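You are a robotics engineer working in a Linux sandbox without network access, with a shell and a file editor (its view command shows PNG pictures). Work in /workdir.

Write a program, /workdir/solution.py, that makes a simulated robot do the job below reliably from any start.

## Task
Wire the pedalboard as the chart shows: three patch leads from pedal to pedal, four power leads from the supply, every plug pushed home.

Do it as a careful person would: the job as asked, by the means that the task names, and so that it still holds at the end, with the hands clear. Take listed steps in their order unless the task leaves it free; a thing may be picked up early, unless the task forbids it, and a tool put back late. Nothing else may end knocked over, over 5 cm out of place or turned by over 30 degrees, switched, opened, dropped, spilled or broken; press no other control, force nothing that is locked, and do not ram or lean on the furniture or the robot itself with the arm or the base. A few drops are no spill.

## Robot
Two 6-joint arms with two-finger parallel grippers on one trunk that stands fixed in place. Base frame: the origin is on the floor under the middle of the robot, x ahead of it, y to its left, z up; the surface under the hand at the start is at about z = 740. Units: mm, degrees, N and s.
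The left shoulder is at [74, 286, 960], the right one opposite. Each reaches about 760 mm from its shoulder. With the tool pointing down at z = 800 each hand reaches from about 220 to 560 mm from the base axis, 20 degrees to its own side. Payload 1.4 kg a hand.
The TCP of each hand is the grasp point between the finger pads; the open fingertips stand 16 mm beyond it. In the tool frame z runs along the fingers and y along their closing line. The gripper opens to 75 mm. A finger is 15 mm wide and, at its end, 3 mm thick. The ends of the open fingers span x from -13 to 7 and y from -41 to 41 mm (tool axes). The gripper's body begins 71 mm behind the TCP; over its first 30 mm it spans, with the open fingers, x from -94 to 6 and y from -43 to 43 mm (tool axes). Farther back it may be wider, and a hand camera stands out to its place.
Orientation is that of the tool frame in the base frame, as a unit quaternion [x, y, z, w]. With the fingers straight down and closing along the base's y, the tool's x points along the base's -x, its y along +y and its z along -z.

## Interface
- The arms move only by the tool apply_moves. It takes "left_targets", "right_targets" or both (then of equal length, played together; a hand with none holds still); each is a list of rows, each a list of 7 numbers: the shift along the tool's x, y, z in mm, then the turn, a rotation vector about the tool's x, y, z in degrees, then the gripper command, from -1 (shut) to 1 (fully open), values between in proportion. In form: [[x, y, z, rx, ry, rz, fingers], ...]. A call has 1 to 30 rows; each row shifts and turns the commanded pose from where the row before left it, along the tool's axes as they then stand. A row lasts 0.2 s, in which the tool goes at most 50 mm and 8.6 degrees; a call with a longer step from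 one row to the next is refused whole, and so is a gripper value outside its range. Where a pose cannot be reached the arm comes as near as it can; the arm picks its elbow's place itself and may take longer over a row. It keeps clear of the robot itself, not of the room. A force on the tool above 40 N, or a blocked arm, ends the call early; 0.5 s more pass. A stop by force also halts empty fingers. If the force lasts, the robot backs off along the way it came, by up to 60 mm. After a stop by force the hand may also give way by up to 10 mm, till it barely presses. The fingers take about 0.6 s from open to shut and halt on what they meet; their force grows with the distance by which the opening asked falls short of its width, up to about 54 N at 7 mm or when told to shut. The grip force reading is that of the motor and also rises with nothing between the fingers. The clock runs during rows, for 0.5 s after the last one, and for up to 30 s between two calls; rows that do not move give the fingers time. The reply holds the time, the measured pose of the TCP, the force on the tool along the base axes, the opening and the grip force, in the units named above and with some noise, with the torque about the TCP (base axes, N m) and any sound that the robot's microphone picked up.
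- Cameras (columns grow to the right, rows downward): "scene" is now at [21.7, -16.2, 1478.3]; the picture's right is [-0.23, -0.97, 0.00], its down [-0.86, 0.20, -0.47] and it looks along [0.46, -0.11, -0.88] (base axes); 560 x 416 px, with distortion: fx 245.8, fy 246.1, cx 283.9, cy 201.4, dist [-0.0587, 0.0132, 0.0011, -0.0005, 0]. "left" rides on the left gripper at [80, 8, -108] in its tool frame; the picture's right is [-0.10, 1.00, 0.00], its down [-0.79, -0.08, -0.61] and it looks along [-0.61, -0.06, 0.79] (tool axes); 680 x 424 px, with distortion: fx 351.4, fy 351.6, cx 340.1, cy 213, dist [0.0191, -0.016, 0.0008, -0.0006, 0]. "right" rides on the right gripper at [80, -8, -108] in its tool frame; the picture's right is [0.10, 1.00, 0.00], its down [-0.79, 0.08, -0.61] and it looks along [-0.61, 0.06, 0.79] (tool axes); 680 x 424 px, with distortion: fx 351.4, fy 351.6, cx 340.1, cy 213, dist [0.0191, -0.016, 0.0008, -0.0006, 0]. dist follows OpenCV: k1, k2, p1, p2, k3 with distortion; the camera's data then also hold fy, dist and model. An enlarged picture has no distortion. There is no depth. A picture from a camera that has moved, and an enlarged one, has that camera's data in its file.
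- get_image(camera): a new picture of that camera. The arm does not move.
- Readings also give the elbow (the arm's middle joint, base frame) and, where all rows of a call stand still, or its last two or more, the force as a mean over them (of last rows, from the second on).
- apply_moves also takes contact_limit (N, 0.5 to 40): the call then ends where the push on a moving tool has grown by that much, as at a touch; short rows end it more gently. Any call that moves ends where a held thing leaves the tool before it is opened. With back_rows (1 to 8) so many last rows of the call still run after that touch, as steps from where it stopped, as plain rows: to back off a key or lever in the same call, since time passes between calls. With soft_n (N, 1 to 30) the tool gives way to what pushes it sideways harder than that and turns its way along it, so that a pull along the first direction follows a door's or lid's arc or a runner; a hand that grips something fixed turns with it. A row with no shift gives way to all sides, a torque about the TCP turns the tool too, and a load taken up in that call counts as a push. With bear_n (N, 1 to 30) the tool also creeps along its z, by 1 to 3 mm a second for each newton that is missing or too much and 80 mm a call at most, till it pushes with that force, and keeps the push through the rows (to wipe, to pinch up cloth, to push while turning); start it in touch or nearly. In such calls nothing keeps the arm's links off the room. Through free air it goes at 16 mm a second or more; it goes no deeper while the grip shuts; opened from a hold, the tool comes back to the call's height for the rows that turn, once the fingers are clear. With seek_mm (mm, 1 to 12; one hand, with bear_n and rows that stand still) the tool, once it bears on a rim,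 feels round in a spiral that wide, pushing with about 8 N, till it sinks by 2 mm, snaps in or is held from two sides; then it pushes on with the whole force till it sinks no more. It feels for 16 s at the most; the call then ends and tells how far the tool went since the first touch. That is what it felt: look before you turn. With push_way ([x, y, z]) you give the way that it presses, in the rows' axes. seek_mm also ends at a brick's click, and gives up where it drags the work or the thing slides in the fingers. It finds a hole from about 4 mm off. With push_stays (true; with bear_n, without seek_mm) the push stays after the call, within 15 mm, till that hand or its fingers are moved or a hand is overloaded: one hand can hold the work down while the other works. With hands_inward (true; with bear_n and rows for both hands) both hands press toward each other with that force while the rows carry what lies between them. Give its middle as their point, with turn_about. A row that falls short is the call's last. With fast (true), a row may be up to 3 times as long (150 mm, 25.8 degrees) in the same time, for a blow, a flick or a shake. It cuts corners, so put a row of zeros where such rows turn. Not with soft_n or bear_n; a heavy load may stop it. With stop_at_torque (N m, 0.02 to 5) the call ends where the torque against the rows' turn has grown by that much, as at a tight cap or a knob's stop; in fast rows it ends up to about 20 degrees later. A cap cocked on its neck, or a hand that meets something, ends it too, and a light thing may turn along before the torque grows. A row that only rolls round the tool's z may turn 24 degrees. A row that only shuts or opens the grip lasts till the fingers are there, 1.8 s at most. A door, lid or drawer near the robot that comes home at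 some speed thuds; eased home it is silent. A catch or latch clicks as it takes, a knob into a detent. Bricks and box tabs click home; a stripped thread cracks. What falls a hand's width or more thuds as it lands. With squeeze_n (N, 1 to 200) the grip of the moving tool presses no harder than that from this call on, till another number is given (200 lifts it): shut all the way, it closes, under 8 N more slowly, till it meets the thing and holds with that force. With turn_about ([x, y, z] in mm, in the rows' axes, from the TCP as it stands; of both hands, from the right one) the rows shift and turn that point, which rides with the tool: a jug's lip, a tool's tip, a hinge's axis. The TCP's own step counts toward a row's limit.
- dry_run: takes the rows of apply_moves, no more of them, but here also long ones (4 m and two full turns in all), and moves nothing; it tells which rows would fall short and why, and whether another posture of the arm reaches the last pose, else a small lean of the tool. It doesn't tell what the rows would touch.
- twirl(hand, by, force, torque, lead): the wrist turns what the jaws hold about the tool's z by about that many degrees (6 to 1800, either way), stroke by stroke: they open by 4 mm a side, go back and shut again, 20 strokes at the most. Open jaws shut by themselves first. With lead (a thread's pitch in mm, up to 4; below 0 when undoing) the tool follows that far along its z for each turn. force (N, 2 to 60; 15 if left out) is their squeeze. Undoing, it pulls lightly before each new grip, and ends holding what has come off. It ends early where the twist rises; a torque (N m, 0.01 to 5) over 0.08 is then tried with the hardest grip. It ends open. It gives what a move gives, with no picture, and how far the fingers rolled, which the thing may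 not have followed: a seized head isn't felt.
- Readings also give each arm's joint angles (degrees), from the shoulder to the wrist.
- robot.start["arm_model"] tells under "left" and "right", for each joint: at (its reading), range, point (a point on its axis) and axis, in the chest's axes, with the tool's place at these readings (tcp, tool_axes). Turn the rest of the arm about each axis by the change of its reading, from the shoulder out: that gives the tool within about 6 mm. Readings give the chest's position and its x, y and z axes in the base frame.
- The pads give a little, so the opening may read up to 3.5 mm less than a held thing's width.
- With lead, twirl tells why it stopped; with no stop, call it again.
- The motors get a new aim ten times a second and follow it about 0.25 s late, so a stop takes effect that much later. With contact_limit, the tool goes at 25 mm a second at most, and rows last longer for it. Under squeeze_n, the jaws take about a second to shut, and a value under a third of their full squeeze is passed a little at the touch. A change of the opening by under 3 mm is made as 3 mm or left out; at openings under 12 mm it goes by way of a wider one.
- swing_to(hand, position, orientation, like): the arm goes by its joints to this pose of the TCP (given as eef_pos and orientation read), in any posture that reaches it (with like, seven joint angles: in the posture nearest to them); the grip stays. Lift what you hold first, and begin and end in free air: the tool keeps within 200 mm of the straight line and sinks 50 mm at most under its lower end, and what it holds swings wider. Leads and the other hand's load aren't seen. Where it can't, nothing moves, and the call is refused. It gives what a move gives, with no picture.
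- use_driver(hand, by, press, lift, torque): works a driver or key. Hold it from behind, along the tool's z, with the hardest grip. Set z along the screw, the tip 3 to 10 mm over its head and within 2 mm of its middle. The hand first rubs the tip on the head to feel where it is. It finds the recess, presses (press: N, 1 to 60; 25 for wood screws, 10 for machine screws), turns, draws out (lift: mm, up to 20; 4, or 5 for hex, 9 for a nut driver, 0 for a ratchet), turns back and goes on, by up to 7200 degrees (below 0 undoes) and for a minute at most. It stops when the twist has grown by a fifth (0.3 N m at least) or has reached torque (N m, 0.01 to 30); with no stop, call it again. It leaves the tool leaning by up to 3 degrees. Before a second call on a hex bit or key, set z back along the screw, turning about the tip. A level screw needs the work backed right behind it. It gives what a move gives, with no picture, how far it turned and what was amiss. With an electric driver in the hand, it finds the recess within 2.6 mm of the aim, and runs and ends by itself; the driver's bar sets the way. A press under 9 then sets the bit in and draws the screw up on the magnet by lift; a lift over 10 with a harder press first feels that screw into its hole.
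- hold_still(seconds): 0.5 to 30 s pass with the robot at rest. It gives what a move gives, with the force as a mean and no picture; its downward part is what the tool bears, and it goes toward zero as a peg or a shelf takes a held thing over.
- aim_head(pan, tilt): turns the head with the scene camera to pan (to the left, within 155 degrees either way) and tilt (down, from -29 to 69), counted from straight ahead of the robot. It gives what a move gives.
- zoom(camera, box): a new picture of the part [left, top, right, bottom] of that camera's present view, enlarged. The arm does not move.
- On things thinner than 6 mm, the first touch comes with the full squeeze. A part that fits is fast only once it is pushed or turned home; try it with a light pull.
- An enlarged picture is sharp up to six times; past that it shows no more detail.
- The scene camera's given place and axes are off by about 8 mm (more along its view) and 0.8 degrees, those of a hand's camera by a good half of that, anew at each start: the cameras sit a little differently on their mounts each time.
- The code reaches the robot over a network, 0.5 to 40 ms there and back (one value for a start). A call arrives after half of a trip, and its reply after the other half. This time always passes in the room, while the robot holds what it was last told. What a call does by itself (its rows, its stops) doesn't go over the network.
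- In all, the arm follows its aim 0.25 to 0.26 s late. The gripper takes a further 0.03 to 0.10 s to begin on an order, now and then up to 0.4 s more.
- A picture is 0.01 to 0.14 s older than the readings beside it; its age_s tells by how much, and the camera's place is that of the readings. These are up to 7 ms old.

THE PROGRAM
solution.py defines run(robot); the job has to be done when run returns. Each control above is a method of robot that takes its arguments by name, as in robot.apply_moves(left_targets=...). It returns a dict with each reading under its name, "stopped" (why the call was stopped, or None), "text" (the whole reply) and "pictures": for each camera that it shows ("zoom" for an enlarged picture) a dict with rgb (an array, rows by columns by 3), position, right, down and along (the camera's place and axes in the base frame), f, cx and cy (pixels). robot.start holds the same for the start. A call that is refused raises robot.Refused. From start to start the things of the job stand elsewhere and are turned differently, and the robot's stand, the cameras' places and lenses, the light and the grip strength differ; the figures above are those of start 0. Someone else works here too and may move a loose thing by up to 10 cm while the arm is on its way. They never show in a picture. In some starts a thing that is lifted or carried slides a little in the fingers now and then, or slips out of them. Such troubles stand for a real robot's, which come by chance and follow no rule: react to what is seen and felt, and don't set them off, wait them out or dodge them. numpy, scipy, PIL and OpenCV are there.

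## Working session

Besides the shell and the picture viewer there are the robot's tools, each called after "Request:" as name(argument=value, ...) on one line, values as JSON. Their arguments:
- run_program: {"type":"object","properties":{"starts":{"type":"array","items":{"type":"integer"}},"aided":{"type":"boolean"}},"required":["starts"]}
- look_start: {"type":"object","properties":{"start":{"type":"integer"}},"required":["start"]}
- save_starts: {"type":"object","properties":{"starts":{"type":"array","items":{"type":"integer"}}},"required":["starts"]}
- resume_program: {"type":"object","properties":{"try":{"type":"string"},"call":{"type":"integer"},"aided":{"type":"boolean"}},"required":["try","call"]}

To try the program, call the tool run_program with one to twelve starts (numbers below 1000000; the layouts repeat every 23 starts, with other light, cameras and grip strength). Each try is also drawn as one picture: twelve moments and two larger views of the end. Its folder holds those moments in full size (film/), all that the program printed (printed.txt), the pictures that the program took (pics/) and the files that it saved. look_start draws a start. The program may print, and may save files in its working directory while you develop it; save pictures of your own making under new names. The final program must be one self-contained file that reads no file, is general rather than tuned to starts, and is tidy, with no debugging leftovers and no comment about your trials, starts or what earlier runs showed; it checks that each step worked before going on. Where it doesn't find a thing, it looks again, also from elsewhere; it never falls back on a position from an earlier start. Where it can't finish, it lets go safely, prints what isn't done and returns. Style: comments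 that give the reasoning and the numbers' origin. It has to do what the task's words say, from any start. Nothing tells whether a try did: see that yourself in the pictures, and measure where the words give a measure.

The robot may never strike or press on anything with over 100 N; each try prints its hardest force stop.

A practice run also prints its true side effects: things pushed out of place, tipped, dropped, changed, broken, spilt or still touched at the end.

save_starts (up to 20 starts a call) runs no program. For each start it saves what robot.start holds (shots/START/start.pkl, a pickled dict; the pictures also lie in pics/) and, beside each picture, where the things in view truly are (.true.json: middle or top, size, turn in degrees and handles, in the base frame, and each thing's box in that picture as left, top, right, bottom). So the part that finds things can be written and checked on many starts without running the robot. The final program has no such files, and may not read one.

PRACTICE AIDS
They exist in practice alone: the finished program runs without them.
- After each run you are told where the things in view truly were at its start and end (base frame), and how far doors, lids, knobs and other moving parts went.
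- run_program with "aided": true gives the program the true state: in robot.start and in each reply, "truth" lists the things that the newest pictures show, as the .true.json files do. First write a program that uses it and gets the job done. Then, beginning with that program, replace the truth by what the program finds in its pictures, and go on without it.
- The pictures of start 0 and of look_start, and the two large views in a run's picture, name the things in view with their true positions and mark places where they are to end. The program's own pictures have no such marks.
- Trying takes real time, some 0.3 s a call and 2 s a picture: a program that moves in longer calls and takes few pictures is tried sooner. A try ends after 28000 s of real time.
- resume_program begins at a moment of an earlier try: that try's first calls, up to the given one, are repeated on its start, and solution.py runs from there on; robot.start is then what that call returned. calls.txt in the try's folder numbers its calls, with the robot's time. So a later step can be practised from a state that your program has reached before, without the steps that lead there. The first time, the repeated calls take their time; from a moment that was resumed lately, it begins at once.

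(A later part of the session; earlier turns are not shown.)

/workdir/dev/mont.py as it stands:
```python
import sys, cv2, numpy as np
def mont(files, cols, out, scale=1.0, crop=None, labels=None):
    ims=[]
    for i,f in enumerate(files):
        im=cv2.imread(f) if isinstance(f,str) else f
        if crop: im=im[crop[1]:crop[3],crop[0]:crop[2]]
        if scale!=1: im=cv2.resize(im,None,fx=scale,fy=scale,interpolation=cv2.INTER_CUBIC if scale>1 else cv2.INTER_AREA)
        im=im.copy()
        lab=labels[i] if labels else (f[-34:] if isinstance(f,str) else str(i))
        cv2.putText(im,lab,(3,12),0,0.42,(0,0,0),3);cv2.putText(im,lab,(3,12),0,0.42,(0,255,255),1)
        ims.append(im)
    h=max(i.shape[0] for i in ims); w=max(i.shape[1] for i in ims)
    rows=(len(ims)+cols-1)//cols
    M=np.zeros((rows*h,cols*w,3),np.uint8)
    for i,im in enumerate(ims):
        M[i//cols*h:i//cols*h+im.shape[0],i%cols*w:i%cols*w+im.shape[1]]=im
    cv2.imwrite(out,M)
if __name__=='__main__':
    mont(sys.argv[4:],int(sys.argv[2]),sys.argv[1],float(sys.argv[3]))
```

```bash
cd /workdir; cat dev/p3.py
```

```text
# ---------------------------------------------------------------------------------------------
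# Choosing what to do next. Costs are rough marks for risk: 0 is a plain case, 10 a poor one.

NEVER = 1000.
CARRY = 45.         # the TCP's height while it carries: the plug passes 25 mm over those in their sockets
HOVER = 45.         # from this high over a grasp the hand camera sees the whole plug past the fingers
STAGE = -72.        # the TCP's x where a plug comes down before its socket
# Ways to take a plug: turned against it (the closing fingers set it straight), and leaning away
# from the board. Each is (skew, lean).
STYLES = np.array([(skew, 0) for skew in (0, -8, 8, -16, 16)] + [(0, 15), (0, 25)], float)

Grasp = namedtuple('Grasp', 'arm skew lean lift')        # skew is near 180 to take a plug backwards
Step = namedtuple('Step', 'cost lead plug grasp socket way')    # to a socket by a way, or laid down at its end


def opening_for(kind, skew):
    """5.5 mm to spare on each side, and more where the pads stand slantwise."""
    return kind.width + 11 + 15 * np.abs(np.sin(skew * RAD))


def grip_pose(kind, middle, heading, skew=0., lean=0., lift=0.):
    """The tool's pose that takes a plug. The pads' middle is 6.5 mm ahead of the TCP and the
    fingers' lowest corner 16.4 mm under it; that corner goes down to 0.8 mm over the plug's underside."""
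    turned = heading + skew
    roll = lean * np.sign(np.sin(turned * RAD)) * -1
    pads = middle + towards(heading) * (kind.body / 2 - kind.grip)
    height = 17.2 - kind.width / 2 + lift
    dip = (opening_for(kind, skew) / 2 - 2) * np.sin(lean * RAD)      # a leaning hand's lower finger
    over = apply(about(EZ, turned) @ about(EX, roll), np.multiply.outer(height, EZ) - 6.5 * EX)
    return pads + over + np.multiply.outer(dip, EZ), posture(turned, roll=roll)


def hand_outline(opening):
    """Points on the outside of the fingers, the gripper's body and the camera, in the tool's frame.
    A finger is a blade that grows forward (-x) and thicker from its tip."""
    points = [corners(np.linspace(front, 5.5, 2 + int((5.5 - front) / 12)), (-opening / 2 - thick, opening / 2 + thick), (z,))
              for z, front, thick in ((16, -6, 3), (8, -13, 5), (0, -20, 6.5), (-10, -30, 8), (-20, -41, 12),
                                      (-30, -51, 16), (-42, -70, 21), (-52, -75, 25))]
    points += [corners((-75, -35, 6), (-43, 0, 43), (-60, -85)), corners((65, 95), (-24, 24), (-103, -130))]
    return np.concatenate(points)


class Planner:
    """Weighs the possible steps on the table as one look shows it."""

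    def __init__(self, arms, plan, leads, seated, misses):
        self.arms, self.plan, self.leads, self.seated, self.misses = arms, plan, leads, seated, misses
        self.cables = ramp(np.max(list(plan.masks.values()), 0), .45, .8)
        self.bodies = cv2.morphologyEx(self.cables, cv2.MORPH_OPEN, cv2.getStructuringElement(cv2.MORPH_ELLIPSE, (8, 8)))
        for lead in leads:        # bare metal has the table's grey, so the pins are drawn in
            kind = KIND[lead.colour]
            for plug in lead.plugs:
                pin = plug.middle + np.outer([kind.body / 2 + 4, kind.body / 2 + kind.pin - 2], towards(plug.heading))
                cv2.line(self.bodies, *(tuple(map(int, end)) for end in (pin[:, :2] - plan.low)[:, ::-1]), .6, 5)
        self.reach = {(arm, socket): self.socket_cost(arm, socket) for arm in arms for socket in TAKES if socket not in seated}

    @staticmethod
    def socket_cost(arm, socket):
        """A nearly straight elbow can't push well, and a push needs room in the wrist's range."""
        kind = TAKES[socket]
        poses = [(STAGE, SOCKETS[socket], CARRY), (-kind.grip - 6.5 - kind.pin, SOCKETS[socket], 11),
                 (-kind.grip, SOCKETS[socket], 11)]
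        q, margin = arm.solve(np.array(poses), posture(0.))
        return NEVER if margin.min() < 3 else 8 * ramp(q[2, 2], 50, 10) + 2 * ramp(margin.min(), 12, 3)

    def hits_board(self, p, R, opening, seated):
        """Whether the hand comes within 3 mm of the plate, pedals, knobs or plugs in their sockets."""
        x, y, z = np.moveaxis(p[..., None, :] + hand_outline(opening) @ back(R), -1, 0)
        hit = ((x > -11) & (np.abs(y) < 318) & (z < -15)) | ((np.abs(y) < 296) & (((x > -3) & (z < 25)) | ((x > 24) & (z < 43))))
        for socket in seated:
            kind = TAKES[socket]
            hit |= (x > -kind.body - kind.relief - 8) & (np.abs(y - SOCKETS[socket]) < 11) & (z < 10)
        return hit.any(-1)

    def clutter(self, kind, middle, heading):
        """How much of where the two fingers come down is taken by cables, and by plugs."""
        spots = corners(np.linspace(-11, 11, 8) + kind.body / 2 - kind.grip, np.linspace(2.5, 9.5, 4) + kind.width / 2, (0,))
        X = middle[..., None, None, :] + np.array([spots, spots * [1, -1, 1]]) @ back(about(EZ, heading))[..., None, :, :]
        return [self.plan.read(image, X).mean(-1).max(-1) for image in (self.cables, self.bodies)]

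    def grasp_costs(self, arm, kind, middle, heading, backwards=False, seated=None):
        """For plugs that lie so, the cost of each of the STYLES, and the arm's posture in it."""
        middle = middle * [1, 1, 0] + (TABLE + kind.width / 2) * EZ
        skew, lean = STYLES[:, 0] + 180 * backwards, STYLES[:, 1]
        p, R = grip_pose(kind, middle[:, None], heading[:, None], skew, lean)
        q, margin = arm.solve(p, R)
        margin = np.minimum(margin, arm.solve(p + (CARRY - p[..., 2:]) * EZ, R, q)[1])
        blocked = (margin < 1.5) | self.hits_board(p, R, kind.width + 12, self.seated if seated is None else seated)
        cables, bodies = self.clutter(kind, middle, heading)
        cost = (6 * cables + 25 * bodies)[:, None] + .12 * np.abs(STYLES).sum(1) + ramp(margin, 10, 0) + ramp(q[..., 2], 30, 5)
        return np.where(blocked, NEVER, cost), q

    def grasps(self, lead, plug, backwards=False):
        """Each arm's best way to take this plug, as (cost, grasp, posture)."""
        kind, found = KIND[lead.colour], []
        cables = self.clutter(kind, plug.middle, plug.heading)[0]
        for arm in self.arms:
            (cost,), (q,) = self.grasp_costs(arm, kind, plug.middle[None], np.array([plug.heading]), backwards)
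            i = cost.argmin()
            # Something lies over a plug that shows badly; and what has failed may fail again.
            extra = 15 * max(.95 - plug.score, 0) + sum(4 if who is arm else 2 for who, where in self.misses
                                                        if norm(where - plug.middle) < 12)
            # A patch plug is tall enough to be taken above a cable beside it.
            lift = 2.5 if kind is PATCH and cables > .08 else 0.
            if cost[i] < NEVER:
                found.append((cost[i] + extra, Grasp(arm, STYLES[i, 0] + 180 * backwards, STYLES[i, 1], lift), q[i]))
        return found

    def finishing_costs(self, colour, first, second, middle, heading):
        """The cost of bringing a lead's last plug, lying so, to `second`. It has to turn in from the
        side of that socket, or the cable would cross itself in a tight loop."""
        costs = np.full(len(middle), NEVER)
        for arm in self.arms:
            if self.reach[arm, second] < NEVER:
                cost = self.grasp_costs(arm, KIND[colour], middle, heading, seated=[*self.seated, first])[0]
                costs = np.minimum(costs, cost.min(1) + self.reach[arm, second])
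        return costs + np.where(np.sign(SOCKETS[second] - SOCKETS[first]) * wrap(heading) < -20, NEVER, 0)

    @staticmethod
    def trailing(colour, plug, ways, socket):
        """Where the other plug comes to lie when the hand takes these ways to the socket: it is
        drawn along as by a string, and at the end the cable's stiffness swings it out."""
        kind, length = KIND[colour], CABLE[colour]
        place = np.tile(root(kind, plug) * [1, 1, 0], (len(ways), 1))
        heading = np.full(len(ways), plug.heading)
        anchor = np.array([-kind.body - kind.relief, SOCKETS[socket], 0])
        hands = [(hand * [1, 1, 0] - 10 * EX, 70) for i in range(ways.shape[1] - 1) for hand in np.linspace(ways[:, i], ways[:, i + 1], 20)]
        hands += [(hand, 36) for hand in np.linspace(hands[-1][0], anchor, 10)]
        for hand, height in hands:
            drawn = np.maximum(norm(place - hand) - .97 * np.sqrt(length ** 2 - height ** 2), 0)
            way = bearing(place - hand)
            place = place - towards(way) * drawn[:, None]
            heading = heading + wrap(way - heading) * (1 - np.exp(-drawn / 25))
        stiff = ramp(length, 300, 150)
        off = wrap(bearing(place - anchor) - 180)
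        held = np.clip(off, -80 + 35 * stiff, 80 - 35 * stiff)
        place = anchor + towards(180 + held) * norm(place - anchor)[:, None]
        slack = ramp(norm(place - anchor) / length, .85, .55)
        heading = heading + held - off
        return place + towards(heading) * (kind.body / 2 + kind.relief - 2), heading, slack

    def starts(self, lead):
        """Steps that put a first plug of this loose lead in, weighed with the second to follow."""
        kind, steps = KIND[lead.colour], []
        ends = [pair for line in CHART if line.colour == lead.colour and not set(line) & set(self.seated)
                for pair in (line[1:], line[:0:-1])]
        for plug in lead.plugs:
            other = next((p for p in lead.plugs if p is not plug), None)
            for cost, grasp, q in self.grasps(lead, plug):
                for first, second in ends:
                    if self.reach[grasp.arm, first] == NEVER:
                        continue
                    y, s = SOCKETS[first], np.sign(SOCKETS[second] - SOCKETS[first])
                    start, end = np.array([min(plug.middle[0], STAGE), plug.middle[1], CARRY]), np.array([STAGE, y, CARRY])
                    # Straight there; or along the board, so that the rest trails towards the second
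                    # socket; or first away from the board, which draws the rest into the open.
                    ways = np.array([[start, (2 * start + end) / 3, (start + 2 * end) / 3, end]]
                                    + [[start, end + s * ahead * EY, end - s * beyond * EY, end]
                                       for ahead, beyond in ((0, 70), (110, 0), (110, 60), (190, 70))]
                                    + [[start, end - s * beyond * EY - 110 * EX, end - s * beyond * EY, end] for beyond in (0, 90)])
                    headings = wrap(plug.heading + grasp.skew) * np.array([1, .7, .4, 0])
                    total = cost + self.reach[grasp.arm, first] + norm(np.diff(ways, axis=1)).sum(1) / 150
                    total += np.where(grasp.arm.solve(ways, posture(headings))[1].min(1) < 1, NEVER, 0)
                    if other is None:
                        total += 10
                    else:
                        middle, heading, slack = self.trailing(lead.colour, other, ways, first)
                        # It may lie 15 degrees off the forecast; at the worst it has to be laid anew.
                        then = [self.finishing_costs(lead.colour, first, second, middle, heading + off) for off in (-15, 15)]
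                        total += np.minimum(then, 8).mean(0) + 3 * slack + 10 * self.plan.read(self.plan.off_table, middle)
                    i = total.argmin()
                    steps.append(Step(total[i], lead, plug, grasp, first, list(zip(ways[i], headings))))
                    if other is not None: dbg.forecast[id(steps[-1].way)] = i, middle[i], heading[i]  #DBG
        return steps

    def finishes(self, lead):
        """Steps that put the last plug of this lead in."""
        second = partner(lead.socket)
        s = np.sign(SOCKETS[second] - SOCKETS[lead.socket])
        return [Step(cost + self.reach[grasp.arm, second], lead, plug, grasp, second,
                     [(np.array([STAGE, SOCKETS[second], CARRY]), 0.)])
                for plug in lead.plugs if s * plug.heading > -20 for cost, grasp, _ in self.grasps(lead, plug)]

    def shifts(self, lead, plug, seated=None):
        """Steps that only lay this plug where it can be taken better."""
        kind = KIND[lead.colour]
        if lead.socket:       # on the curve that the cable takes by itself towards the second socket
            second = partner(lead.socket)
            s = np.sign(SOCKETS[second] - SOCKETS[lead.socket])
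            off, share, bend = corners(np.arange(20, 71, 10), (.75, .85, .93), (10, 25, 40)).T
            heading = s * (180 - off - bend)
            middle = ((-kind.body - kind.relief) * EX + SOCKETS[lead.socket] * EY
                      + towards(s * (180 - off)) * (share * CABLE[lead.colour])[:, None] + towards(heading) * (kind.body / 2 + kind.relief))
            then = self.finishing_costs(lead.colour, lead.socket, second, middle, heading)
            # The stiff cable of a short lead pushes a plug back that is laid far to the side.
            then += 4 * ramp(CABLE[lead.colour], 300, 150) * (ramp(off + bend, 60, 100) + ramp(share, .9, .7))
            turn = heading % 360 - plug.heading % 360
        else:
            x, dy, turn = corners(np.arange(-200, -60, 25), np.arange(-90, 91, 30), (-40, 0, 40)).T
            middle, heading = np.c_[x, np.clip(plug.middle[1] + dy, -300, 300), 0 * x], plug.heading + turn
            then = np.min([self.grasp_costs(arm, kind, middle, heading, seated=seated)[0].min(1) for arm in self.arms], 0)
            then += np.abs(turn) / 40
        middle[:, 2] = TABLE + kind.width / 2
        cables, bodies = (self.plan.read(cv2.blur(image, (21, 21)), middle) for image in (self.cables, self.bodies))
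        then += 10 * cables + 20 * bodies + norm((middle - plug.middle)[:, :2]) / 150 + 20 * self.plan.read(self.plan.off_table, middle)
        steps = []
        for cost, grasp, q0 in self.grasps(lead, plug) + self.grasps(lead, plug, backwards=True):
            p, R = grip_pose(kind, middle, heading, grasp.skew, grasp.lean * np.sign(np.sin(plug.heading * RAD) * np.sin(heading * RAD)))
            q, margin = grasp.arm.solve(p, R)
            margin = np.minimum(margin, grasp.arm.solve(p + (CARRY - p[:, 2:]) * EZ, R, q)[1])
            blocked = (margin < 2) | (np.abs(grasp.arm.turn(q0, q) - turn) > 90) | self.hits_board(p, R, kind.width + 12, self.seated)
            total = cost + 5 + then + np.where(blocked, NEVER, 0)
            i = total.argmin()
            steps.append(Step(total[i], lead, plug, grasp, None, [(p[i], heading_of(R[i]))]))
        return steps

    def steps(self):
        """All steps that may come next, the best first."""
        patches = [socket for socket, kind in TAKES.items() if kind is PATCH]
        due = PATCH if any(KIND[lead.colour] is PATCH for lead in self.leads) else POWER
        begun = [lead for lead in self.leads if lead.socket]
        loose = [lead for lead in self.leads if not lead.socket]
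        steps = []
        if not self.seated:       # a power plug close under the patch sockets must come out first
            for lead in loose:
                for plug in lead.plugs if KIND[lead.colour] is POWER else ():
                    cost = min(self.grasp_costs(arm, POWER, plug.middle[None], np.array([plug.heading + turn]), seated=patches)[0].min()
                               for arm in self.arms for turn in (0, 180))
                    if cost == NEVER:
                        steps += [step._replace(cost=step.cost - 50) for step in self.shifts(lead, plug, patches)]
        for lead in begun:
            steps += self.finishes(lead)
            if min([step.cost for step in steps], default=NEVER) > 5:
                steps += [step for plug in lead.plugs for step in self.shifts(lead, plug)]
        if min([step.cost for step in steps], default=NEVER) > 15:
            # Two leads half in at once would be in each other's way, so that costs more.
            steps += [step._replace(cost=step.cost + 10 * len(begun)) for lead in loose if KIND[lead.colour] is due
                      for step in self.starts(lead)]
        if min([step.cost for step in steps], default=NEVER) > 15:
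            steps += [step._replace(cost=step.cost + 10) for lead in loose for plug in lead.plugs for step in self.shifts(lead, plug)]
        return sorted((step for step in steps if step.cost < NEVER / 2), key=lambda step: step.cost)


def partner(socket):
    line, = (line for line in CHART if socket in line)
    return line.left if socket == line.right else line.right
```

```bash
cd /workdir; cat dev/p4.py
```

```text
# ---------------------------------------------------------------------------------------------
# Doing it.

class Board:
    """The board's frame: where it stood in the base frame when first seen, and how it has slid since."""

    def __init__(self):
        self.origin, self.axes = np.zeros(3), np.eye(3)
        self.shift, self.turn = np.zeros(3), np.eye(3)

    def from_base(self, p, R):
        return ((p - self.origin) @ self.axes - self.shift) @ self.turn, self.turn.T @ self.axes.T @ R


Hold = namedtuple('Hold', 'kind middle axes')       # a held plug, in the tool's frame


def body_corners(kind, middle, axes, spare):
    l, w = kind.body / 2 + spare, kind.width / 2 + spare / 2
    return middle + corners((-l, l), (-w, w), (-w, w)) @ axes.T


class Job:
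    def __init__(self, robot):
        self.robot, self.board = robot, Board()
        self.arms = [Arm(robot, self.board, name) for name in ('left', 'right')]
        self.seated = {}      # socket: how far its plug still stands out; 0 is home
        self.steady = 16.     # N that the board takes at the outer patch sockets; it slides at about 19
        self.misses = []      # (arm, place) of the plugs with which a step failed
        self.head = None      # the scene camera's whole view, in the board's frame

    # Getting to know the board and the arms.

    def park(self, arm):
        """Beside the shoulder, out of the scene camera's view of the table."""
        arm.go(self.board.from_base(np.array([170., 480 * arm.side, 1000]), posture(30. * arm.side)), swing=True)

    def scene(self, X):
        return View(self.robot.zoom(camera='scene', box=self.head.box(X))).at(self.head.p, self.head.R)

    def locate_board(self):
        for pan, tilt in ((0, 62), (0, 55), (15, 60), (-15, 60)):
            self.robot.aim_head(pan=pan, tilt=tilt)
            given = View(self.robot.get_image(camera='scene'))
            origin, axes, share = find_board(given)
            self.head = given.at((given.p - origin) @ axes, axes.T @ given.R)
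            seen, marks, _ = resect(self.scene(corners((-10, 130), (-300, 300), (TABLE, 30))), 8, 1, (32, 10, 3))
            dbg.log('board', share, marks)  #DBG
            if marks >= 12:
                self.head = given.at(seen.p, seen.R)
                axes = given.R @ seen.R.T
                self.board.origin = np.r_[(given.p - axes @ seen.p)[:2], SOCKET_HEIGHT]
                self.board.axes = about(EZ, bearing(axes[:, 0]))
                return
        raise Miss('the pedalboard was not found')

    def calibrate(self, arm):
        """Looks at the board with the wrist turned different ways, which tells the errors apart."""
        pictures, good = [], 0
        for x, y, z, heading, tilt in ((-40, 140, 150, 0, 10), (-120, 200, 70, -55, 25), (-50, 120, 50, 0, 25),
                                       (-170, 120, 30, 0, 3), (-130, 60, 70, 55, 25), (-150, 140, 60, 0, 35), (-90, 220, 110, -25, 20),
                                       (-90, 40, 110, 25, 20), (-100, 140, 80, 0, 30)):
            pose = np.array([x, y * arm.side, z], float), posture(heading * arm.side, tilt)
            if arm.solve(*pose)[1] < 8:
                continue
            arm.go(pose, swing=True)
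            good += arm.look()[1] is not None
            pictures.append(arm.wide)
            if good >= 4 and len(pictures) >= 5 and arm.learn_fingertips(pictures):
                break
        self.park(arm)
        if good < 2:
            raise Miss(f'the {arm.name} hand camera did not see the board')

    def follow_board(self, shift, turn):
        turn = about(EZ, turn)
        self.board.shift, self.board.turn = self.board.shift + self.board.turn @ shift, self.board.turn @ turn
        self.head = self.head.at((self.head.p - shift) @ turn, turn.T @ self.head.R)

    def watch(self):
        """Two enlarged halves of the table from the head. If the board has moved, its frame follows."""
        for _ in range(3):
            views = [self.scene(corners((-310, 16), ys, (TABLE, TOP))) for ys in ((-420, 12), (-12, 420))]
            slid = board_shift(views, 8)
            dbg.log('slid', slid)  #DBG
            if slid is None:      # it has been moved far: back to the paint
                given = View(self.robot.get_image(camera='scene'))
                origin, axes, _ = find_board(given)
                origin, axes = (origin - given.p) @ given.R @ self.head.R.T + self.head.p, self.head.R @ given.R.T @ axes
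                self.follow_board(origin * [1, 1, 0], bearing(axes[:, 0]))
                continue
            if norm(slid[0]) + 4 * abs(slid[1]) > 1:       # 1 degree is 4 mm at the outer sockets
                self.follow_board(*slid)
            return [view.at(self.head.p, self.head.R) for view in views]
        raise Miss('the pedalboard is out of sight')

    def survey(self):
        """The table as it is now: its plan, and the leads that still have a loose end."""
        views = self.watch()
        plan = Plan(views, np.array([-320, -430]), np.array([20, 430]))
        leads = []
        for colour, kind in KIND.items():
            lines = [line for line in CHART if line.colour == colour and not set(line[1:]) <= set(self.seated)]
            if not lines:
                continue
            in_sockets = [self.head.drop(np.array([-kind.body / 2, SOCKETS[socket], 0]), plan.HEIGHT) for socket in self.seated]
            plugs = [plug for plug in plan.plugs(colour) if all(norm(plug.middle - place) > 12 for place in in_sockets)]
            found = []
            for socket in (socket for line in lines for socket in line[1:] if socket in self.seated):
                start = self.head.drop(np.array([2 - kind.body - kind.relief, SOCKETS[socket], 0]), plan.HEIGHT)
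                steps = plan.follow(colour, start, 180., CABLE[colour] + 45)
                found += [(*plan.join(steps, colour, plug), socket, [plug]) for plug in plugs]
            for i, plug in enumerate(plugs[:-1]):
                steps = plan.follow(colour, root(kind, plug), plug.heading + 180, CABLE[colour] + 45)
                found += [(*plan.join(steps, colour, other), None, [plug, other]) for other in plugs[i + 1:]]
            # A lead with one end hidden is still a lead, but only for want of a whole one.
            found += [(40 + 30 * (1.2 - plug.score), np.zeros((0, 3)), None, [plug]) for plug in plugs if plug.score > .9]
            taken, loose = [], sum(not set(line) & set(self.seated) for line in lines)
            for cost, course, socket, ends in sorted(found, key=lambda lead: lead[0]):
                if cost < 50 and (socket or loose) and not any(end is other for end in [*ends, socket] if end for other in taken):
                    leads.append(Lead(colour, ends, socket, course))
                    dbg.log(' lead', colour, socket, round(cost), [(p.middle[:2].round(), round(p.heading), round(p.score, 2)) for p in ends])  #DBG
                    taken += [*ends, socket]
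                    loose -= socket is None
        dbg.survey(self, plan, leads, views)  #DBG
        return plan, leads

    # Taking a plug and laying it down.

    def measure(self, arm, kind, middle, axes, spread, turn):
        """The edge fit of a plug that lies or sits near this pose; also the camera's view."""
        p, R = arm.pose()
        view = arm.in_room(arm.zoom((body_corners(kind, middle, axes, 7) - p) @ R))
        return *fit_plug(view, kind, middle, axes, spread, turn), view

    def take(self, colour, plug, grasp):
        arm, kind = grasp.arm, KIND[colour]
        lying = TABLE + kind.width / 2
        p, R = grip_pose(kind, np.r_[plug.middle[:2], lying], plug.heading, *grasp[1:])
        arm.width = opening_for(kind, grasp.skew)
        arm.go((np.r_[p[:2], 70], R), (p + HOVER * EZ, R), swing=True)
        view = arm.look()[0]
        plan = Plan([view], plug.middle - 60, plug.middle + 60)
        near = [other for other in plan.plugs(colour)
                if norm(other.middle - plug.middle) < 25 and abs(wrap(other.heading - plug.heading)) < 25]
        dbg.hover(plan, plug, near)  #DBG
        if not near:
            raise Miss('it no longer lies where it was seen')
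        # In this slanting view a plug's outline seems 4 mm farther off than its body is.
        guess = min((other.middle - 4 * towards(heading_of(R)) for other in near), key=lambda at: norm(at - plug.middle))
        middle, axes, strength, view = self.measure(arm, kind, view.drop(guess, lying), about(EZ, plug.heading), (3, 1.5, 5), (12, 5, 5))
        dbg.log('  hover', (middle - plug.middle) @ about(EZ, plug.heading), (middle - guess) @ about(EZ, plug.heading), 'z', middle[2] - lying, rotv(about(EZ, -plug.heading) @ axes) / RAD, strength)  #DBG
        if 0 < middle[2] - lying < 2.5:     # it lies on the table: better to touch that than to grip too high
            middle = view.drop(middle, lying)
        return self.close_on(arm, kind, middle, axes, grasp)

    def close_on(self, arm, kind, middle, axes, grasp):
        heading = bearing(axes[:, 0])
        p, R = grip_pose(kind, middle, heading, *grasp[1:])
        q, margin = arm.solve(p, R, arm.q)
        if margin < 1:        # the last joint is at its limit: stay a little more askew
            R = about(EZ, -arm.side * np.sign(q[5]) * (1 - max(margin, -8))) @ R
        arm.send(arm.line(arm.aim, p + 19 * EZ, R))
        arm.settle(p + 14 * EZ, R, 2, 3)
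        left = arm.settle(p, R, 1.5, 2)
        dbg.log('  down', left @ about(EZ, heading), arm.reply[arm.name + '_force'])  #DBG
        if left[2] < -4.5:
            raise Miss('a finger came down on something')
        arm.grip(0)
        dbg.log('  grip', arm.opening, (arm.pose()[0] - p) @ about(EZ, heading))  #DBG
        if not kind.width - 2.5 < arm.opening < kind.width + 1:       # the pads give about 1 mm
            raise Miss(f'the fingers closed at {arm.opening:.1f} mm, not on the plug alone')
        p, R = arm.pose()
        along = axes[:, 0] @ R * [1, 0, 1]
        along /= norm(along)
        across = EY * -np.sign(along[0])
        return Hold(kind, (middle - p) @ R * [1, 0, 1], np.array([along, across, np.cross(along, across)]).T)

    def check_hold(self, arm, hold):
        """Measures the plug between the fingers; their flat pads leave it free only in their plane."""
        if arm.opening < hold.kind.width - 2.5:
            raise Miss('the plug has slipped out')
        view = arm.in_tool(arm.zoom(body_corners(*hold, 7)))
        middle, axes, strength = fit_plug(view, *hold, (2, .7, 2), (1.5, 4, .7))
        dbg.log('  hold', (middle - hold.middle) @ hold.axes, rotv(hold.axes.T @ axes) / RAD, strength, 'at', middle @ posture(0.).T, arm.opening)  #DBG
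        return Hold(hold.kind, middle, axes)

    def let_go(self, arm, kind):
        arm.grip(kind.width + 9)
        p, R = arm.pose()
        arm.go((p + 20 * EZ, R), (np.r_[p[:2], CARRY + 10], R))

    def lay(self, arm, kind, p, heading):
        """Sets the held plug down with the TCP at p."""
        R = about(EZ, heading - heading_of(arm.pose()[1])) @ arm.pose()[1]
        arm.go((np.r_[p[:2], CARRY - 25], R), (p + 10 * EZ, R))
        arm.settle(p + EZ, R, 2, 1)
        self.let_go(arm, kind)

    # Putting a plug in.

    @staticmethod
    def aligned(hold):
        """The pin's tip in the tool's frame, and the tool's axes that point the pin into the board."""
        along = posture(0.) @ hold.axes[:, 0]
        return hold.middle + hold.axes[:, 0] * (hold.kind.body / 2 + hold.kind.pin), rotm(np.cross(along, EX)) @ posture(0.)

    def sight(self, arm, socket):
        """Where the arm has to reckon this socket's mouth, by what its own camera shows."""
        mouth = SOCKETS[socket] * EY
        for again in (False, True):
            view, seen = arm.look()
            if seen:
                target = view.p + view.R @ seen.R.T @ (mouth - seen.p)
                dbg.log('  target', target - mouth)  #DBG
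                if again or norm(target - mouth) < 3:
                    return target
            if not again:
                self.watch()
        raise Miss(f'the hand camera does not see {socket}')

    def insert(self, arm, hold, socket):
        """From above the socket, with a plug in the hand, until it is in."""
        # The mouth guides a pin from 2 mm off. The height is the least sure, so after a miss that
        # is varied first.
        for i, (dy, dz) in enumerate(((0, 0), (0, 0), (0, -1.6), (0, 1.6), (1.6, 0), (-1.6, 0), (0, -3.2), (0, 3.2))):
            if i in (0, 1, 4):
                mouth = self.sight(arm, socket)
            hold = self.check_hold(arm, hold)
            tip, R = self.aligned(hold)
            target = mouth + (0, dy, dz)
            if i == 0:
                arm.go((target + (-16, 0, 18) - R @ tip, R), (target - 9 * EX - R @ tip, R))
            arm.settle(target - 5.5 * EX - R @ tip, R, 1.5, 3)
            for depth in (-4, -2.5, -1):      # small steps, in which no joint has to turn back
                arm.nudge(target + depth * EX - R @ tip, R)
                dbg.log('     step', depth, arm.pose()[0] + arm.pose()[1] @ tip - target)  #DBG
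            dbg.mark(self, arm, hold, target, socket)  #DBG
            if self.push(arm, hold, target, socket):
                return
            arm.go((target - 8 * EX - R @ tip, R))
        raise Miss(f'the pin did not find {socket}')

    def hold_board(self, arm, socket):
        """Presses on the supply's bare top with 25 N, at least 150 mm from the other hand."""
        point = np.array([22, np.clip(SOCKETS[socket] + 190 * arm.side, -45, 45), TOP])
        R = posture(0., 10.)
        p = point - R @ [5, 0, 16]
        arm.width = 0
        arm.go((p + 80 * EZ, R), (p + 8 * EZ, R), swing=True)
        arm.send([arm.pressing(p, R, point, force * np.array([-.15, 0, -1])) for force in (0, 0, 5, 10, 15, 20, 25)])
        dbg.log('  holding', arm.pose(True)[0] - p, arm.reply[arm.name + '_force'])  #DBG

    def push(self, arm, hold, mouth, socket):
        """Pushes the plug in, harder and harder, until it snaps home. False if it misses the hole.

        The push is level, since any side force jams the pin. Each push eases off again, for the
        robot takes a lasting one for a blocked arm."""
        kind, (tip, R) = hold.kind, self.aligned(hold)
        lag, snaps = arm.aim - arm.q, arm.snaps

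        def press(ahead, *forces):
            try:
                arm.send([lag + arm.pressing(mouth + (depth + ahead) * EX - R @ tip, R, mouth, force * EX) for force in forces])
            except Miss:      # the robot has stopped the push, which leaves the plug where it is
                pass
            p, Q = arm.pose(pushing=True)
            dbg.log('    F', max(forces), p + Q @ tip - mouth, rotv(Q @ R.T) / RAD, arm.reply[arm.name + '_force'])  #DBG
            return (p + Q @ tip - mouth)[0]

        # The board slides by turning about its far end, 280 mm from its middle.
        lever = (280 + abs(SOCKETS[socket])) / (280 + SOCKETS['DRIVE OUT'])
        helper, = (other for other in self.arms if other is not arm)
        p, Q = arm.pose()
        depth, force, limit, helped = (p + Q @ tip - mouth)[0], 1.5, self.steady / lever, False
        for _ in range(40):
            before, depth = depth, press(5, *([force] * 2 if force < 6 else [force - 4, *[force] * 4, force - 5, 3]))
            if arm.snaps > snaps:
                depth = press(3, *[.6 * force] * 3, 3)
                break
            if depth > kind.pin + 5:      # the board has slid, or the plug in the fingers
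                self.steady = self.steady if helped else min(self.steady, max((force - 3) * lever, 10))
                break
            if depth > before + (.7 if force == limit else 2.5):
                continue
            if force >= 7 and depth < 2 + kind.pin / 5:
                break
            if force == limit:
                if helped or arm.side * SOCKETS[socket] < 80:    # the other arm can't cross this one
                    break
                helped, limit = True, 30
                self.seated[socket] = kind.pin - depth
                self.hold_board(helper, socket)
            force = min(force + 3, limit)
        press(0, 1.5, 0, 0)
        if helped:
            self.withdraw(helper)
        dbg.log('  pushed', socket, arm.snaps > snaps, force, depth)  #DBG
        if arm.snaps > snaps or depth >= 2 + kind.pin / 5:
            self.seated[socket] = 0 if arm.snaps > snaps else max(kind.pin - depth, 3)
        return socket in self.seated

    def gap(self, arm, socket):
        """How far the plug in this socket stands out. Its body sinks 1 mm into the socket's rim."""
        kind, expected = TAKES[socket], self.seated[socket]
        home = np.array([1 - kind.body / 2, SOCKETS[socket], 0])
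        middle, axes, strength, view = self.measure(arm, kind, home - expected * EX, np.eye(3), (2.5, .7, 2.5), (10, 2, 1.5))
        dbg.log('  seat', socket, middle - home, view.drop(middle, 0) - home, rotv(axes) / RAD, strength)  #DBG
        return (home - view.drop(middle, 0))[0]

    def push_home(self, arm, socket):
        """Takes hold of a plug that stands out of its socket, and pushes it home."""
        kind = TAKES[socket]
        p, R = grip_pose(kind, np.array([-kind.body / 2 - self.seated[socket], SOCKETS[socket], 0]), 0.)
        arm.width = opening_for(kind, 0)
        arm.go((np.r_[p[:2], 70], R), (p + HOVER * EZ, R), swing=True)
        mouth = self.sight(arm, socket)
        gap = np.clip(self.gap(arm, socket), 0, kind.pin)
        try:
            hold = self.close_on(arm, kind, mouth - (kind.body / 2 + gap) * EX, np.eye(3), Grasp(arm, 0., 0., 0.))
        except Miss:
            if arm.opening < 3:       # the plug has fallen out
                del self.seated[socket]
            raise
        p, R = arm.pose()
        self.push(arm, hold, (p + R @ self.aligned(hold)[0]) * [0, 1, 1] + mouth * EX, socket)
        self.let_go(arm, kind)
        if self.seated[socket] and gap < 1:       # it looks home and goes no farther
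            self.seated[socket] = 0

    def inspect(self):
        """Looks at all plugs from close by, and notes those that no longer are home."""
        for arm in self.arms:
            arm.width = 75
            for y in (208 * arm.side, 76 * arm.side):
                arm.go((np.array([-45, y, 65]), posture(0.)), swing=True)
                bare = find_marks(arm.look()[0], 3)[0]
                for socket in [socket for socket in self.seated if abs(SOCKETS[socket] - y) < 62]:
                    if (norm(bare - SOCKETS[socket] * EY) < 1).any():       # the socket's ring shows
                        self.seated[socket] = 3
                    elif (gap := self.gap(arm, socket)) > 2.5:
                        self.seated[socket] = gap
            self.park(arm)

    # The whole job.

    def perform(self, step):
        arm, colour = step.grasp.arm, step.lead.colour
        hold = self.take(colour, step.plug, step.grasp)
        p, R = arm.pose()
        if step.socket is None:
            arm.go((np.r_[p[:2], CARRY - 25], R))
            self.lay(arm, hold.kind, *step.way[0])
            return
        arm.go((p + 25 * EZ, R))
        hold = self.check_hold(arm, hold)
        arm.go((np.r_[p[:2], CARRY], R), *((place, posture(heading)) for place, heading in step.way))
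        self.insert(arm, hold, step.socket)
        self.let_go(arm, hold.kind)

    def withdraw(self, arm):
        p, R = arm.pose()
        arm.go((np.r_[p[:2], max(p[2] + 20, 100)], R))
        self.park(arm)

    def recover(self, arm, in_socket):
        """After a miss: lays down what the hand holds right where it is, for the stiff cable would
        push other leads off the table if it were drawn back."""
        p, R = arm.pose()
        if arm.width == 0 and arm.opening > 3 and p[2] > TABLE + 28 and not in_socket:
            arm.go((np.r_[min(p[0], STAGE), p[1:]], R))
            self.lay(arm, PATCH, np.array([min(p[0], STAGE), p[1], TABLE + 15]), heading_of(R))
        else:
            self.let_go(arm, PATCH)

    def wire(self):
        for arm in self.arms:
            self.park(arm)
        self.locate_board()
        for arm in self.arms:
            self.calibrate(arm)
        self.work()

    def work(self):
        pushes, inspected = [], False
        for _ in range(60):
            dbg.checkpoint(self)  #DBG
            socket = next((socket for socket, gap in self.seated.items() if gap and pushes.count(socket) < 3), None)
            if socket:
                pushes.append(socket)
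                arm = min(self.arms, key=lambda arm: Planner.socket_cost(arm, socket) - np.sign(arm.side * SOCKETS[socket]) * 5)
                try:
                    self.watch()
                    self.push_home(arm, socket)
                except Miss as why:
                    print(f'{socket}: {why}')
                    self.recover(arm, True)
            elif len(self.seated) < len(TAKES):
                plan, leads = self.survey()
                steps = Planner(self.arms, plan, leads, self.seated, self.misses).steps()
                if not steps:
                    raise Miss('no loose plug can be taken')
                step, arm, inspected = steps[0], steps[0].grasp.arm, False
                dbg.step(self, steps)  #DBG
                try:
                    self.perform(step)
                except Miss as why:
                    print(f'{step.lead.colour} plug: {why}')
                    dbg.log('MISS', why)  #DBG
                    self.misses.append((arm, step.plug.middle))
                    self.recover(arm, step.socket in self.seated)
            elif not inspected:
                self.inspect()
                inspected = True
                continue
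            else:
                return
            self.park(arm)


def run(robot):
    job = Job(robot)
    job = dbg.begin(job)  #DBG
    try:
        job.wire()
    except Miss as why:
        print(f'Stopped: {why}')
    open_sockets = [socket for line in CHART for socket in line[1:] if job.seated.get(socket) != 0]
    print('Not done: ' + ', '.join(open_sockets) if open_sockets else 'All seven leads are in.')
    dbg.end(job)  #DBG
```

```bash
cd /workdir; cat dev/dbg.py; cat dev/build.sh; cat dev/off.py
```

```text
"""Recording for development only."""
import pickle, time, copy, os, sys, numpy as np, cv2
np.set_printoptions(precision=1,suppress=True,linewidth=220,legacy='1.25')
ON=False; forecast={}; N=[0]; T0=time.time(); F=None; CALLS=[0]; NOW=[0]; RESUME=None; STOP=99; ROUND=[0]
def fmt(a):
    if isinstance(a,(float,np.floating)): return '%.2f'%a
    if isinstance(a,(list,tuple)): return '('+' '.join(map(fmt,a))+')'
    if isinstance(a,np.ndarray): return '['+' '.join('%.1f'%x for x in a.ravel())+']'
    return str(a)
def log(*a):
    s=' '.join(map(fmt,a))
    if F: F.write(s+'\n'); F.flush()
    elif not ON: print(s)
def pack(v):
    v=copy.copy(v); v.rgb=cv2.imencode('.png',v.rgb)[1]; return v
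def unpack(v):
    v=copy.copy(v); v.rgb=cv2.imdecode(v.rgb,1); return v
def save(tag,x):
    if not ON: return
    N[0]+=1; pickle.dump(x,open('d%03d_%s.pkl'%(N[0],tag),'wb')); log('   <d%03d>'%N[0])
class Rec:
    def __init__(s,r): s.r=r; s.start=r.start; s.Refused=r.Refused
    def __getattr__(s,n):
        def f(**k):
            CALLS[0]+=1; r=getattr(s.r,n)(**k); NOW[0]=r.get('t',NOW[0]); return r
        return f
def attach(job,robot):
    job.robot=robot
    for a in job.arms: a.robot=robot
def begin(job):
    global ON,F
    ON=True; F=open('log.txt','w'); robot=Rec(job.robot)
    if RESUME:
        job,CALLS[0]=pickle.load(open(RESUME,'rb')); job.wire=job.work
    attach(job,robot); return job
def end(job): log('END calls',CALLS[0],'t',NOW[0],'real',time.time()-T0,'cpu',time.process_time()); print('calls',CALLS[0],'real',round(time.time()-T0))
def checkpoint(job):
    if not ON: return
    ROUND[0]+=1
    r=job.robot; attach(job,None); w=job.__dict__.pop('wire',None)
    for a in job.arms: a.reply={k:v for k,v in a.reply.items() if k!='pictures'}
    pickle.dump((job,CALLS[0]),open('ck%03d.pkl'%CALLS[0],'wb')); attach(job,r)
    log('== round',ROUND[0],'call',CALLS[0],'t',NOW[0],'real',time.time()-T0)
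    if ROUND[0]>STOP: raise sys.modules[type(job).__module__].Miss('debug stop')
def mark(job,*a):
    if not ON: return
    r=job.robot; attach(job,None); w=job.__dict__.pop('wire',None)
    for x in job.arms: x.reply={k:v for k,v in x.reply.items() if k!='pictures'}
    pickle.dump((job,CALLS[0],a),open('mk%03d.pkl'%CALLS[0],'wb')); attach(job,r); log('  mark',CALLS[0])
def load(robot,f):
    global ON,F
    ON=True; F=open('log.txt','w'); job,CALLS[0],a=pickle.load(open(f,'rb')); attach(job,Rec(robot)); return (job,*a)
def reply(r):
    x=[l for l in r['text'].split('\n') if l and not l.startswith(('left','right','t:','chest','head')) and (r['stopped'] or not l.startswith('(stops so') or 'heard' in l)]
    x=[l for l in x if r['stopped'] or not l.startswith('stops so')]
    if x: log('  !',x)
def fit(view,*a): save('fit',(pack(view),*a)) if ON else None
def hover(plan,plug,near):
    log('  near',[((p.middle-plug.middle)[:2],p.heading-plug.heading,p.score) for p in near]); save('hover',(plan.rgb,plan.low,plug,near))
def push(force,tip,rot,arm): log('    F',force,tip,rot,np.array(arm.reply[arm.name+'_force']))
def survey(job,plan,leads,views):
    if not ON: return
    save('survey',([pack(v) for v in views],dict(job.seated),leads))
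    im=plan.rgb[...,::-1].copy()
    for l in leads:
        for p in l.course[::2]:
            i,j=np.round(p[:2]-plan.low).astype(int)
            if 0<=i<im.shape[0] and 0<=j<im.shape[1]: im[i,j]=(0,255,0)
        for p in l.plugs:
            a=(p.middle[:2]-plan.low)[::-1]; d=np.array([np.sin(np.radians(p.heading)),np.cos(np.radians(p.heading))])
            cv2.line(im,tuple(map(int,a)),tuple(map(int,a+d*22)),(255,0,255),1)
    cv2.imwrite('plan%02d.png'%ROUND[0],im[::-1,::-1])
def step(job,steps):
    for s in steps[:3]:
        log(' step' if s is steps[0] else '    or',s.cost,s.lead.colour,s.plug.middle[:2],s.plug.heading,s.grasp.arm.name,s.grasp[1:],s.socket,s.way[-1] if s.socket is None else forecast.get(id(s.way),''))
    forecast.clear()
#!/bin/bash
# build.sh [python lines for the dev wrapper]  |  build.sh final
cd /workdir; cat dev/p1.py dev/p2.py dev/p3.py dev/p4.py > dev/main.py
if [ "$1" = final ]; then grep -v '#DBG$' dev/main.py > solution.py
else printf "import sys; sys.path.insert(0,'/workdir/dev')\nimport dbg\n$1\nfrom main import run\n" > solution.py; fi
import sys,os; os.environ['OMP_NUM_THREADS']=os.environ['OPENBLAS_NUM_THREADS']='1'
sys.path.insert(0,'/workdir/dev')
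import pickle,glob,time,numpy as np,cv2,dbg,main
from main import *
from mont import mont
class Fake:
    Refused=Exception
    def __init__(s,n): s.start=pickle.load(open(f'/workdir/shots/{n}/start.pkl','rb'))
def oldview(v):
    w=View.__new__(View); w.rgb,w.size,w.f,w.centre,w.dist,w.p,w.R=v.rgb,v.size,v.f,v.c,v.dist,v.p,v.R; return w
def oldjob(n):
    b,wide,vs,_=pickle.load(open(glob.glob(f'/workdir/runs/02[01]_start{n}/scene.pkl')[0],'rb'))
    job=Job(Fake(n)); job.board.origin,job.board.axes=b; job.head=oldview(wide); it=iter([oldview(v) for v in vs]*3)
    job.scene=lambda X:next(it)
    return job
def draw(view,kind,p,R,im=None,col=(0,255,0)):
    ends,faces=body_edges(kind); im=view.rgb[...,::-1].copy() if im is None else im
    seen=(np.einsum('ei,efi->ef',(view.p-p)@R-ends[:,0],faces)>0).any(-1)
    for a,b in view.project(p+ends@R.T)[seen]:
        for t in np.linspace(0,1,max(2,int(np.linalg.norm(a-b)/7))):
            x,y=np.round(a+t*(b-a)).astype(int)
            if 0<=x<im.shape[1] and 0<=y<im.shape[0]: im[y:y+2,x:x+2]=col
    return im
def fits(d,nums=None,out='/workdir/dev/m1.png',cols=5,h=380):
    ims=[];labs=[]
    for f in sorted(glob.glob(f'/workdir/runs/{d}*/d*_fit.pkl')):
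        n=int(os.path.basename(f)[1:4])
        if nums and n not in nums: continue
        v,kind,m,A,sp,tu,p,R,s=pickle.load(open(f,'rb'))[:9]; v=dbg.unpack(v)
        im=v.rgb[...,::-1].copy()
        if kind.width<11: im=np.uint8(255*(im/255.)**.7)
        im=draw(v,kind,p,R,im); k=h/max(im.shape[:2]); ims.append(cv2.resize(im,None,fx=k,fy=k,interpolation=cv2.INTER_AREA)); labs.append('%d %.2f'%(n,s))
    mont(ims,cols,out,labels=labs)
```

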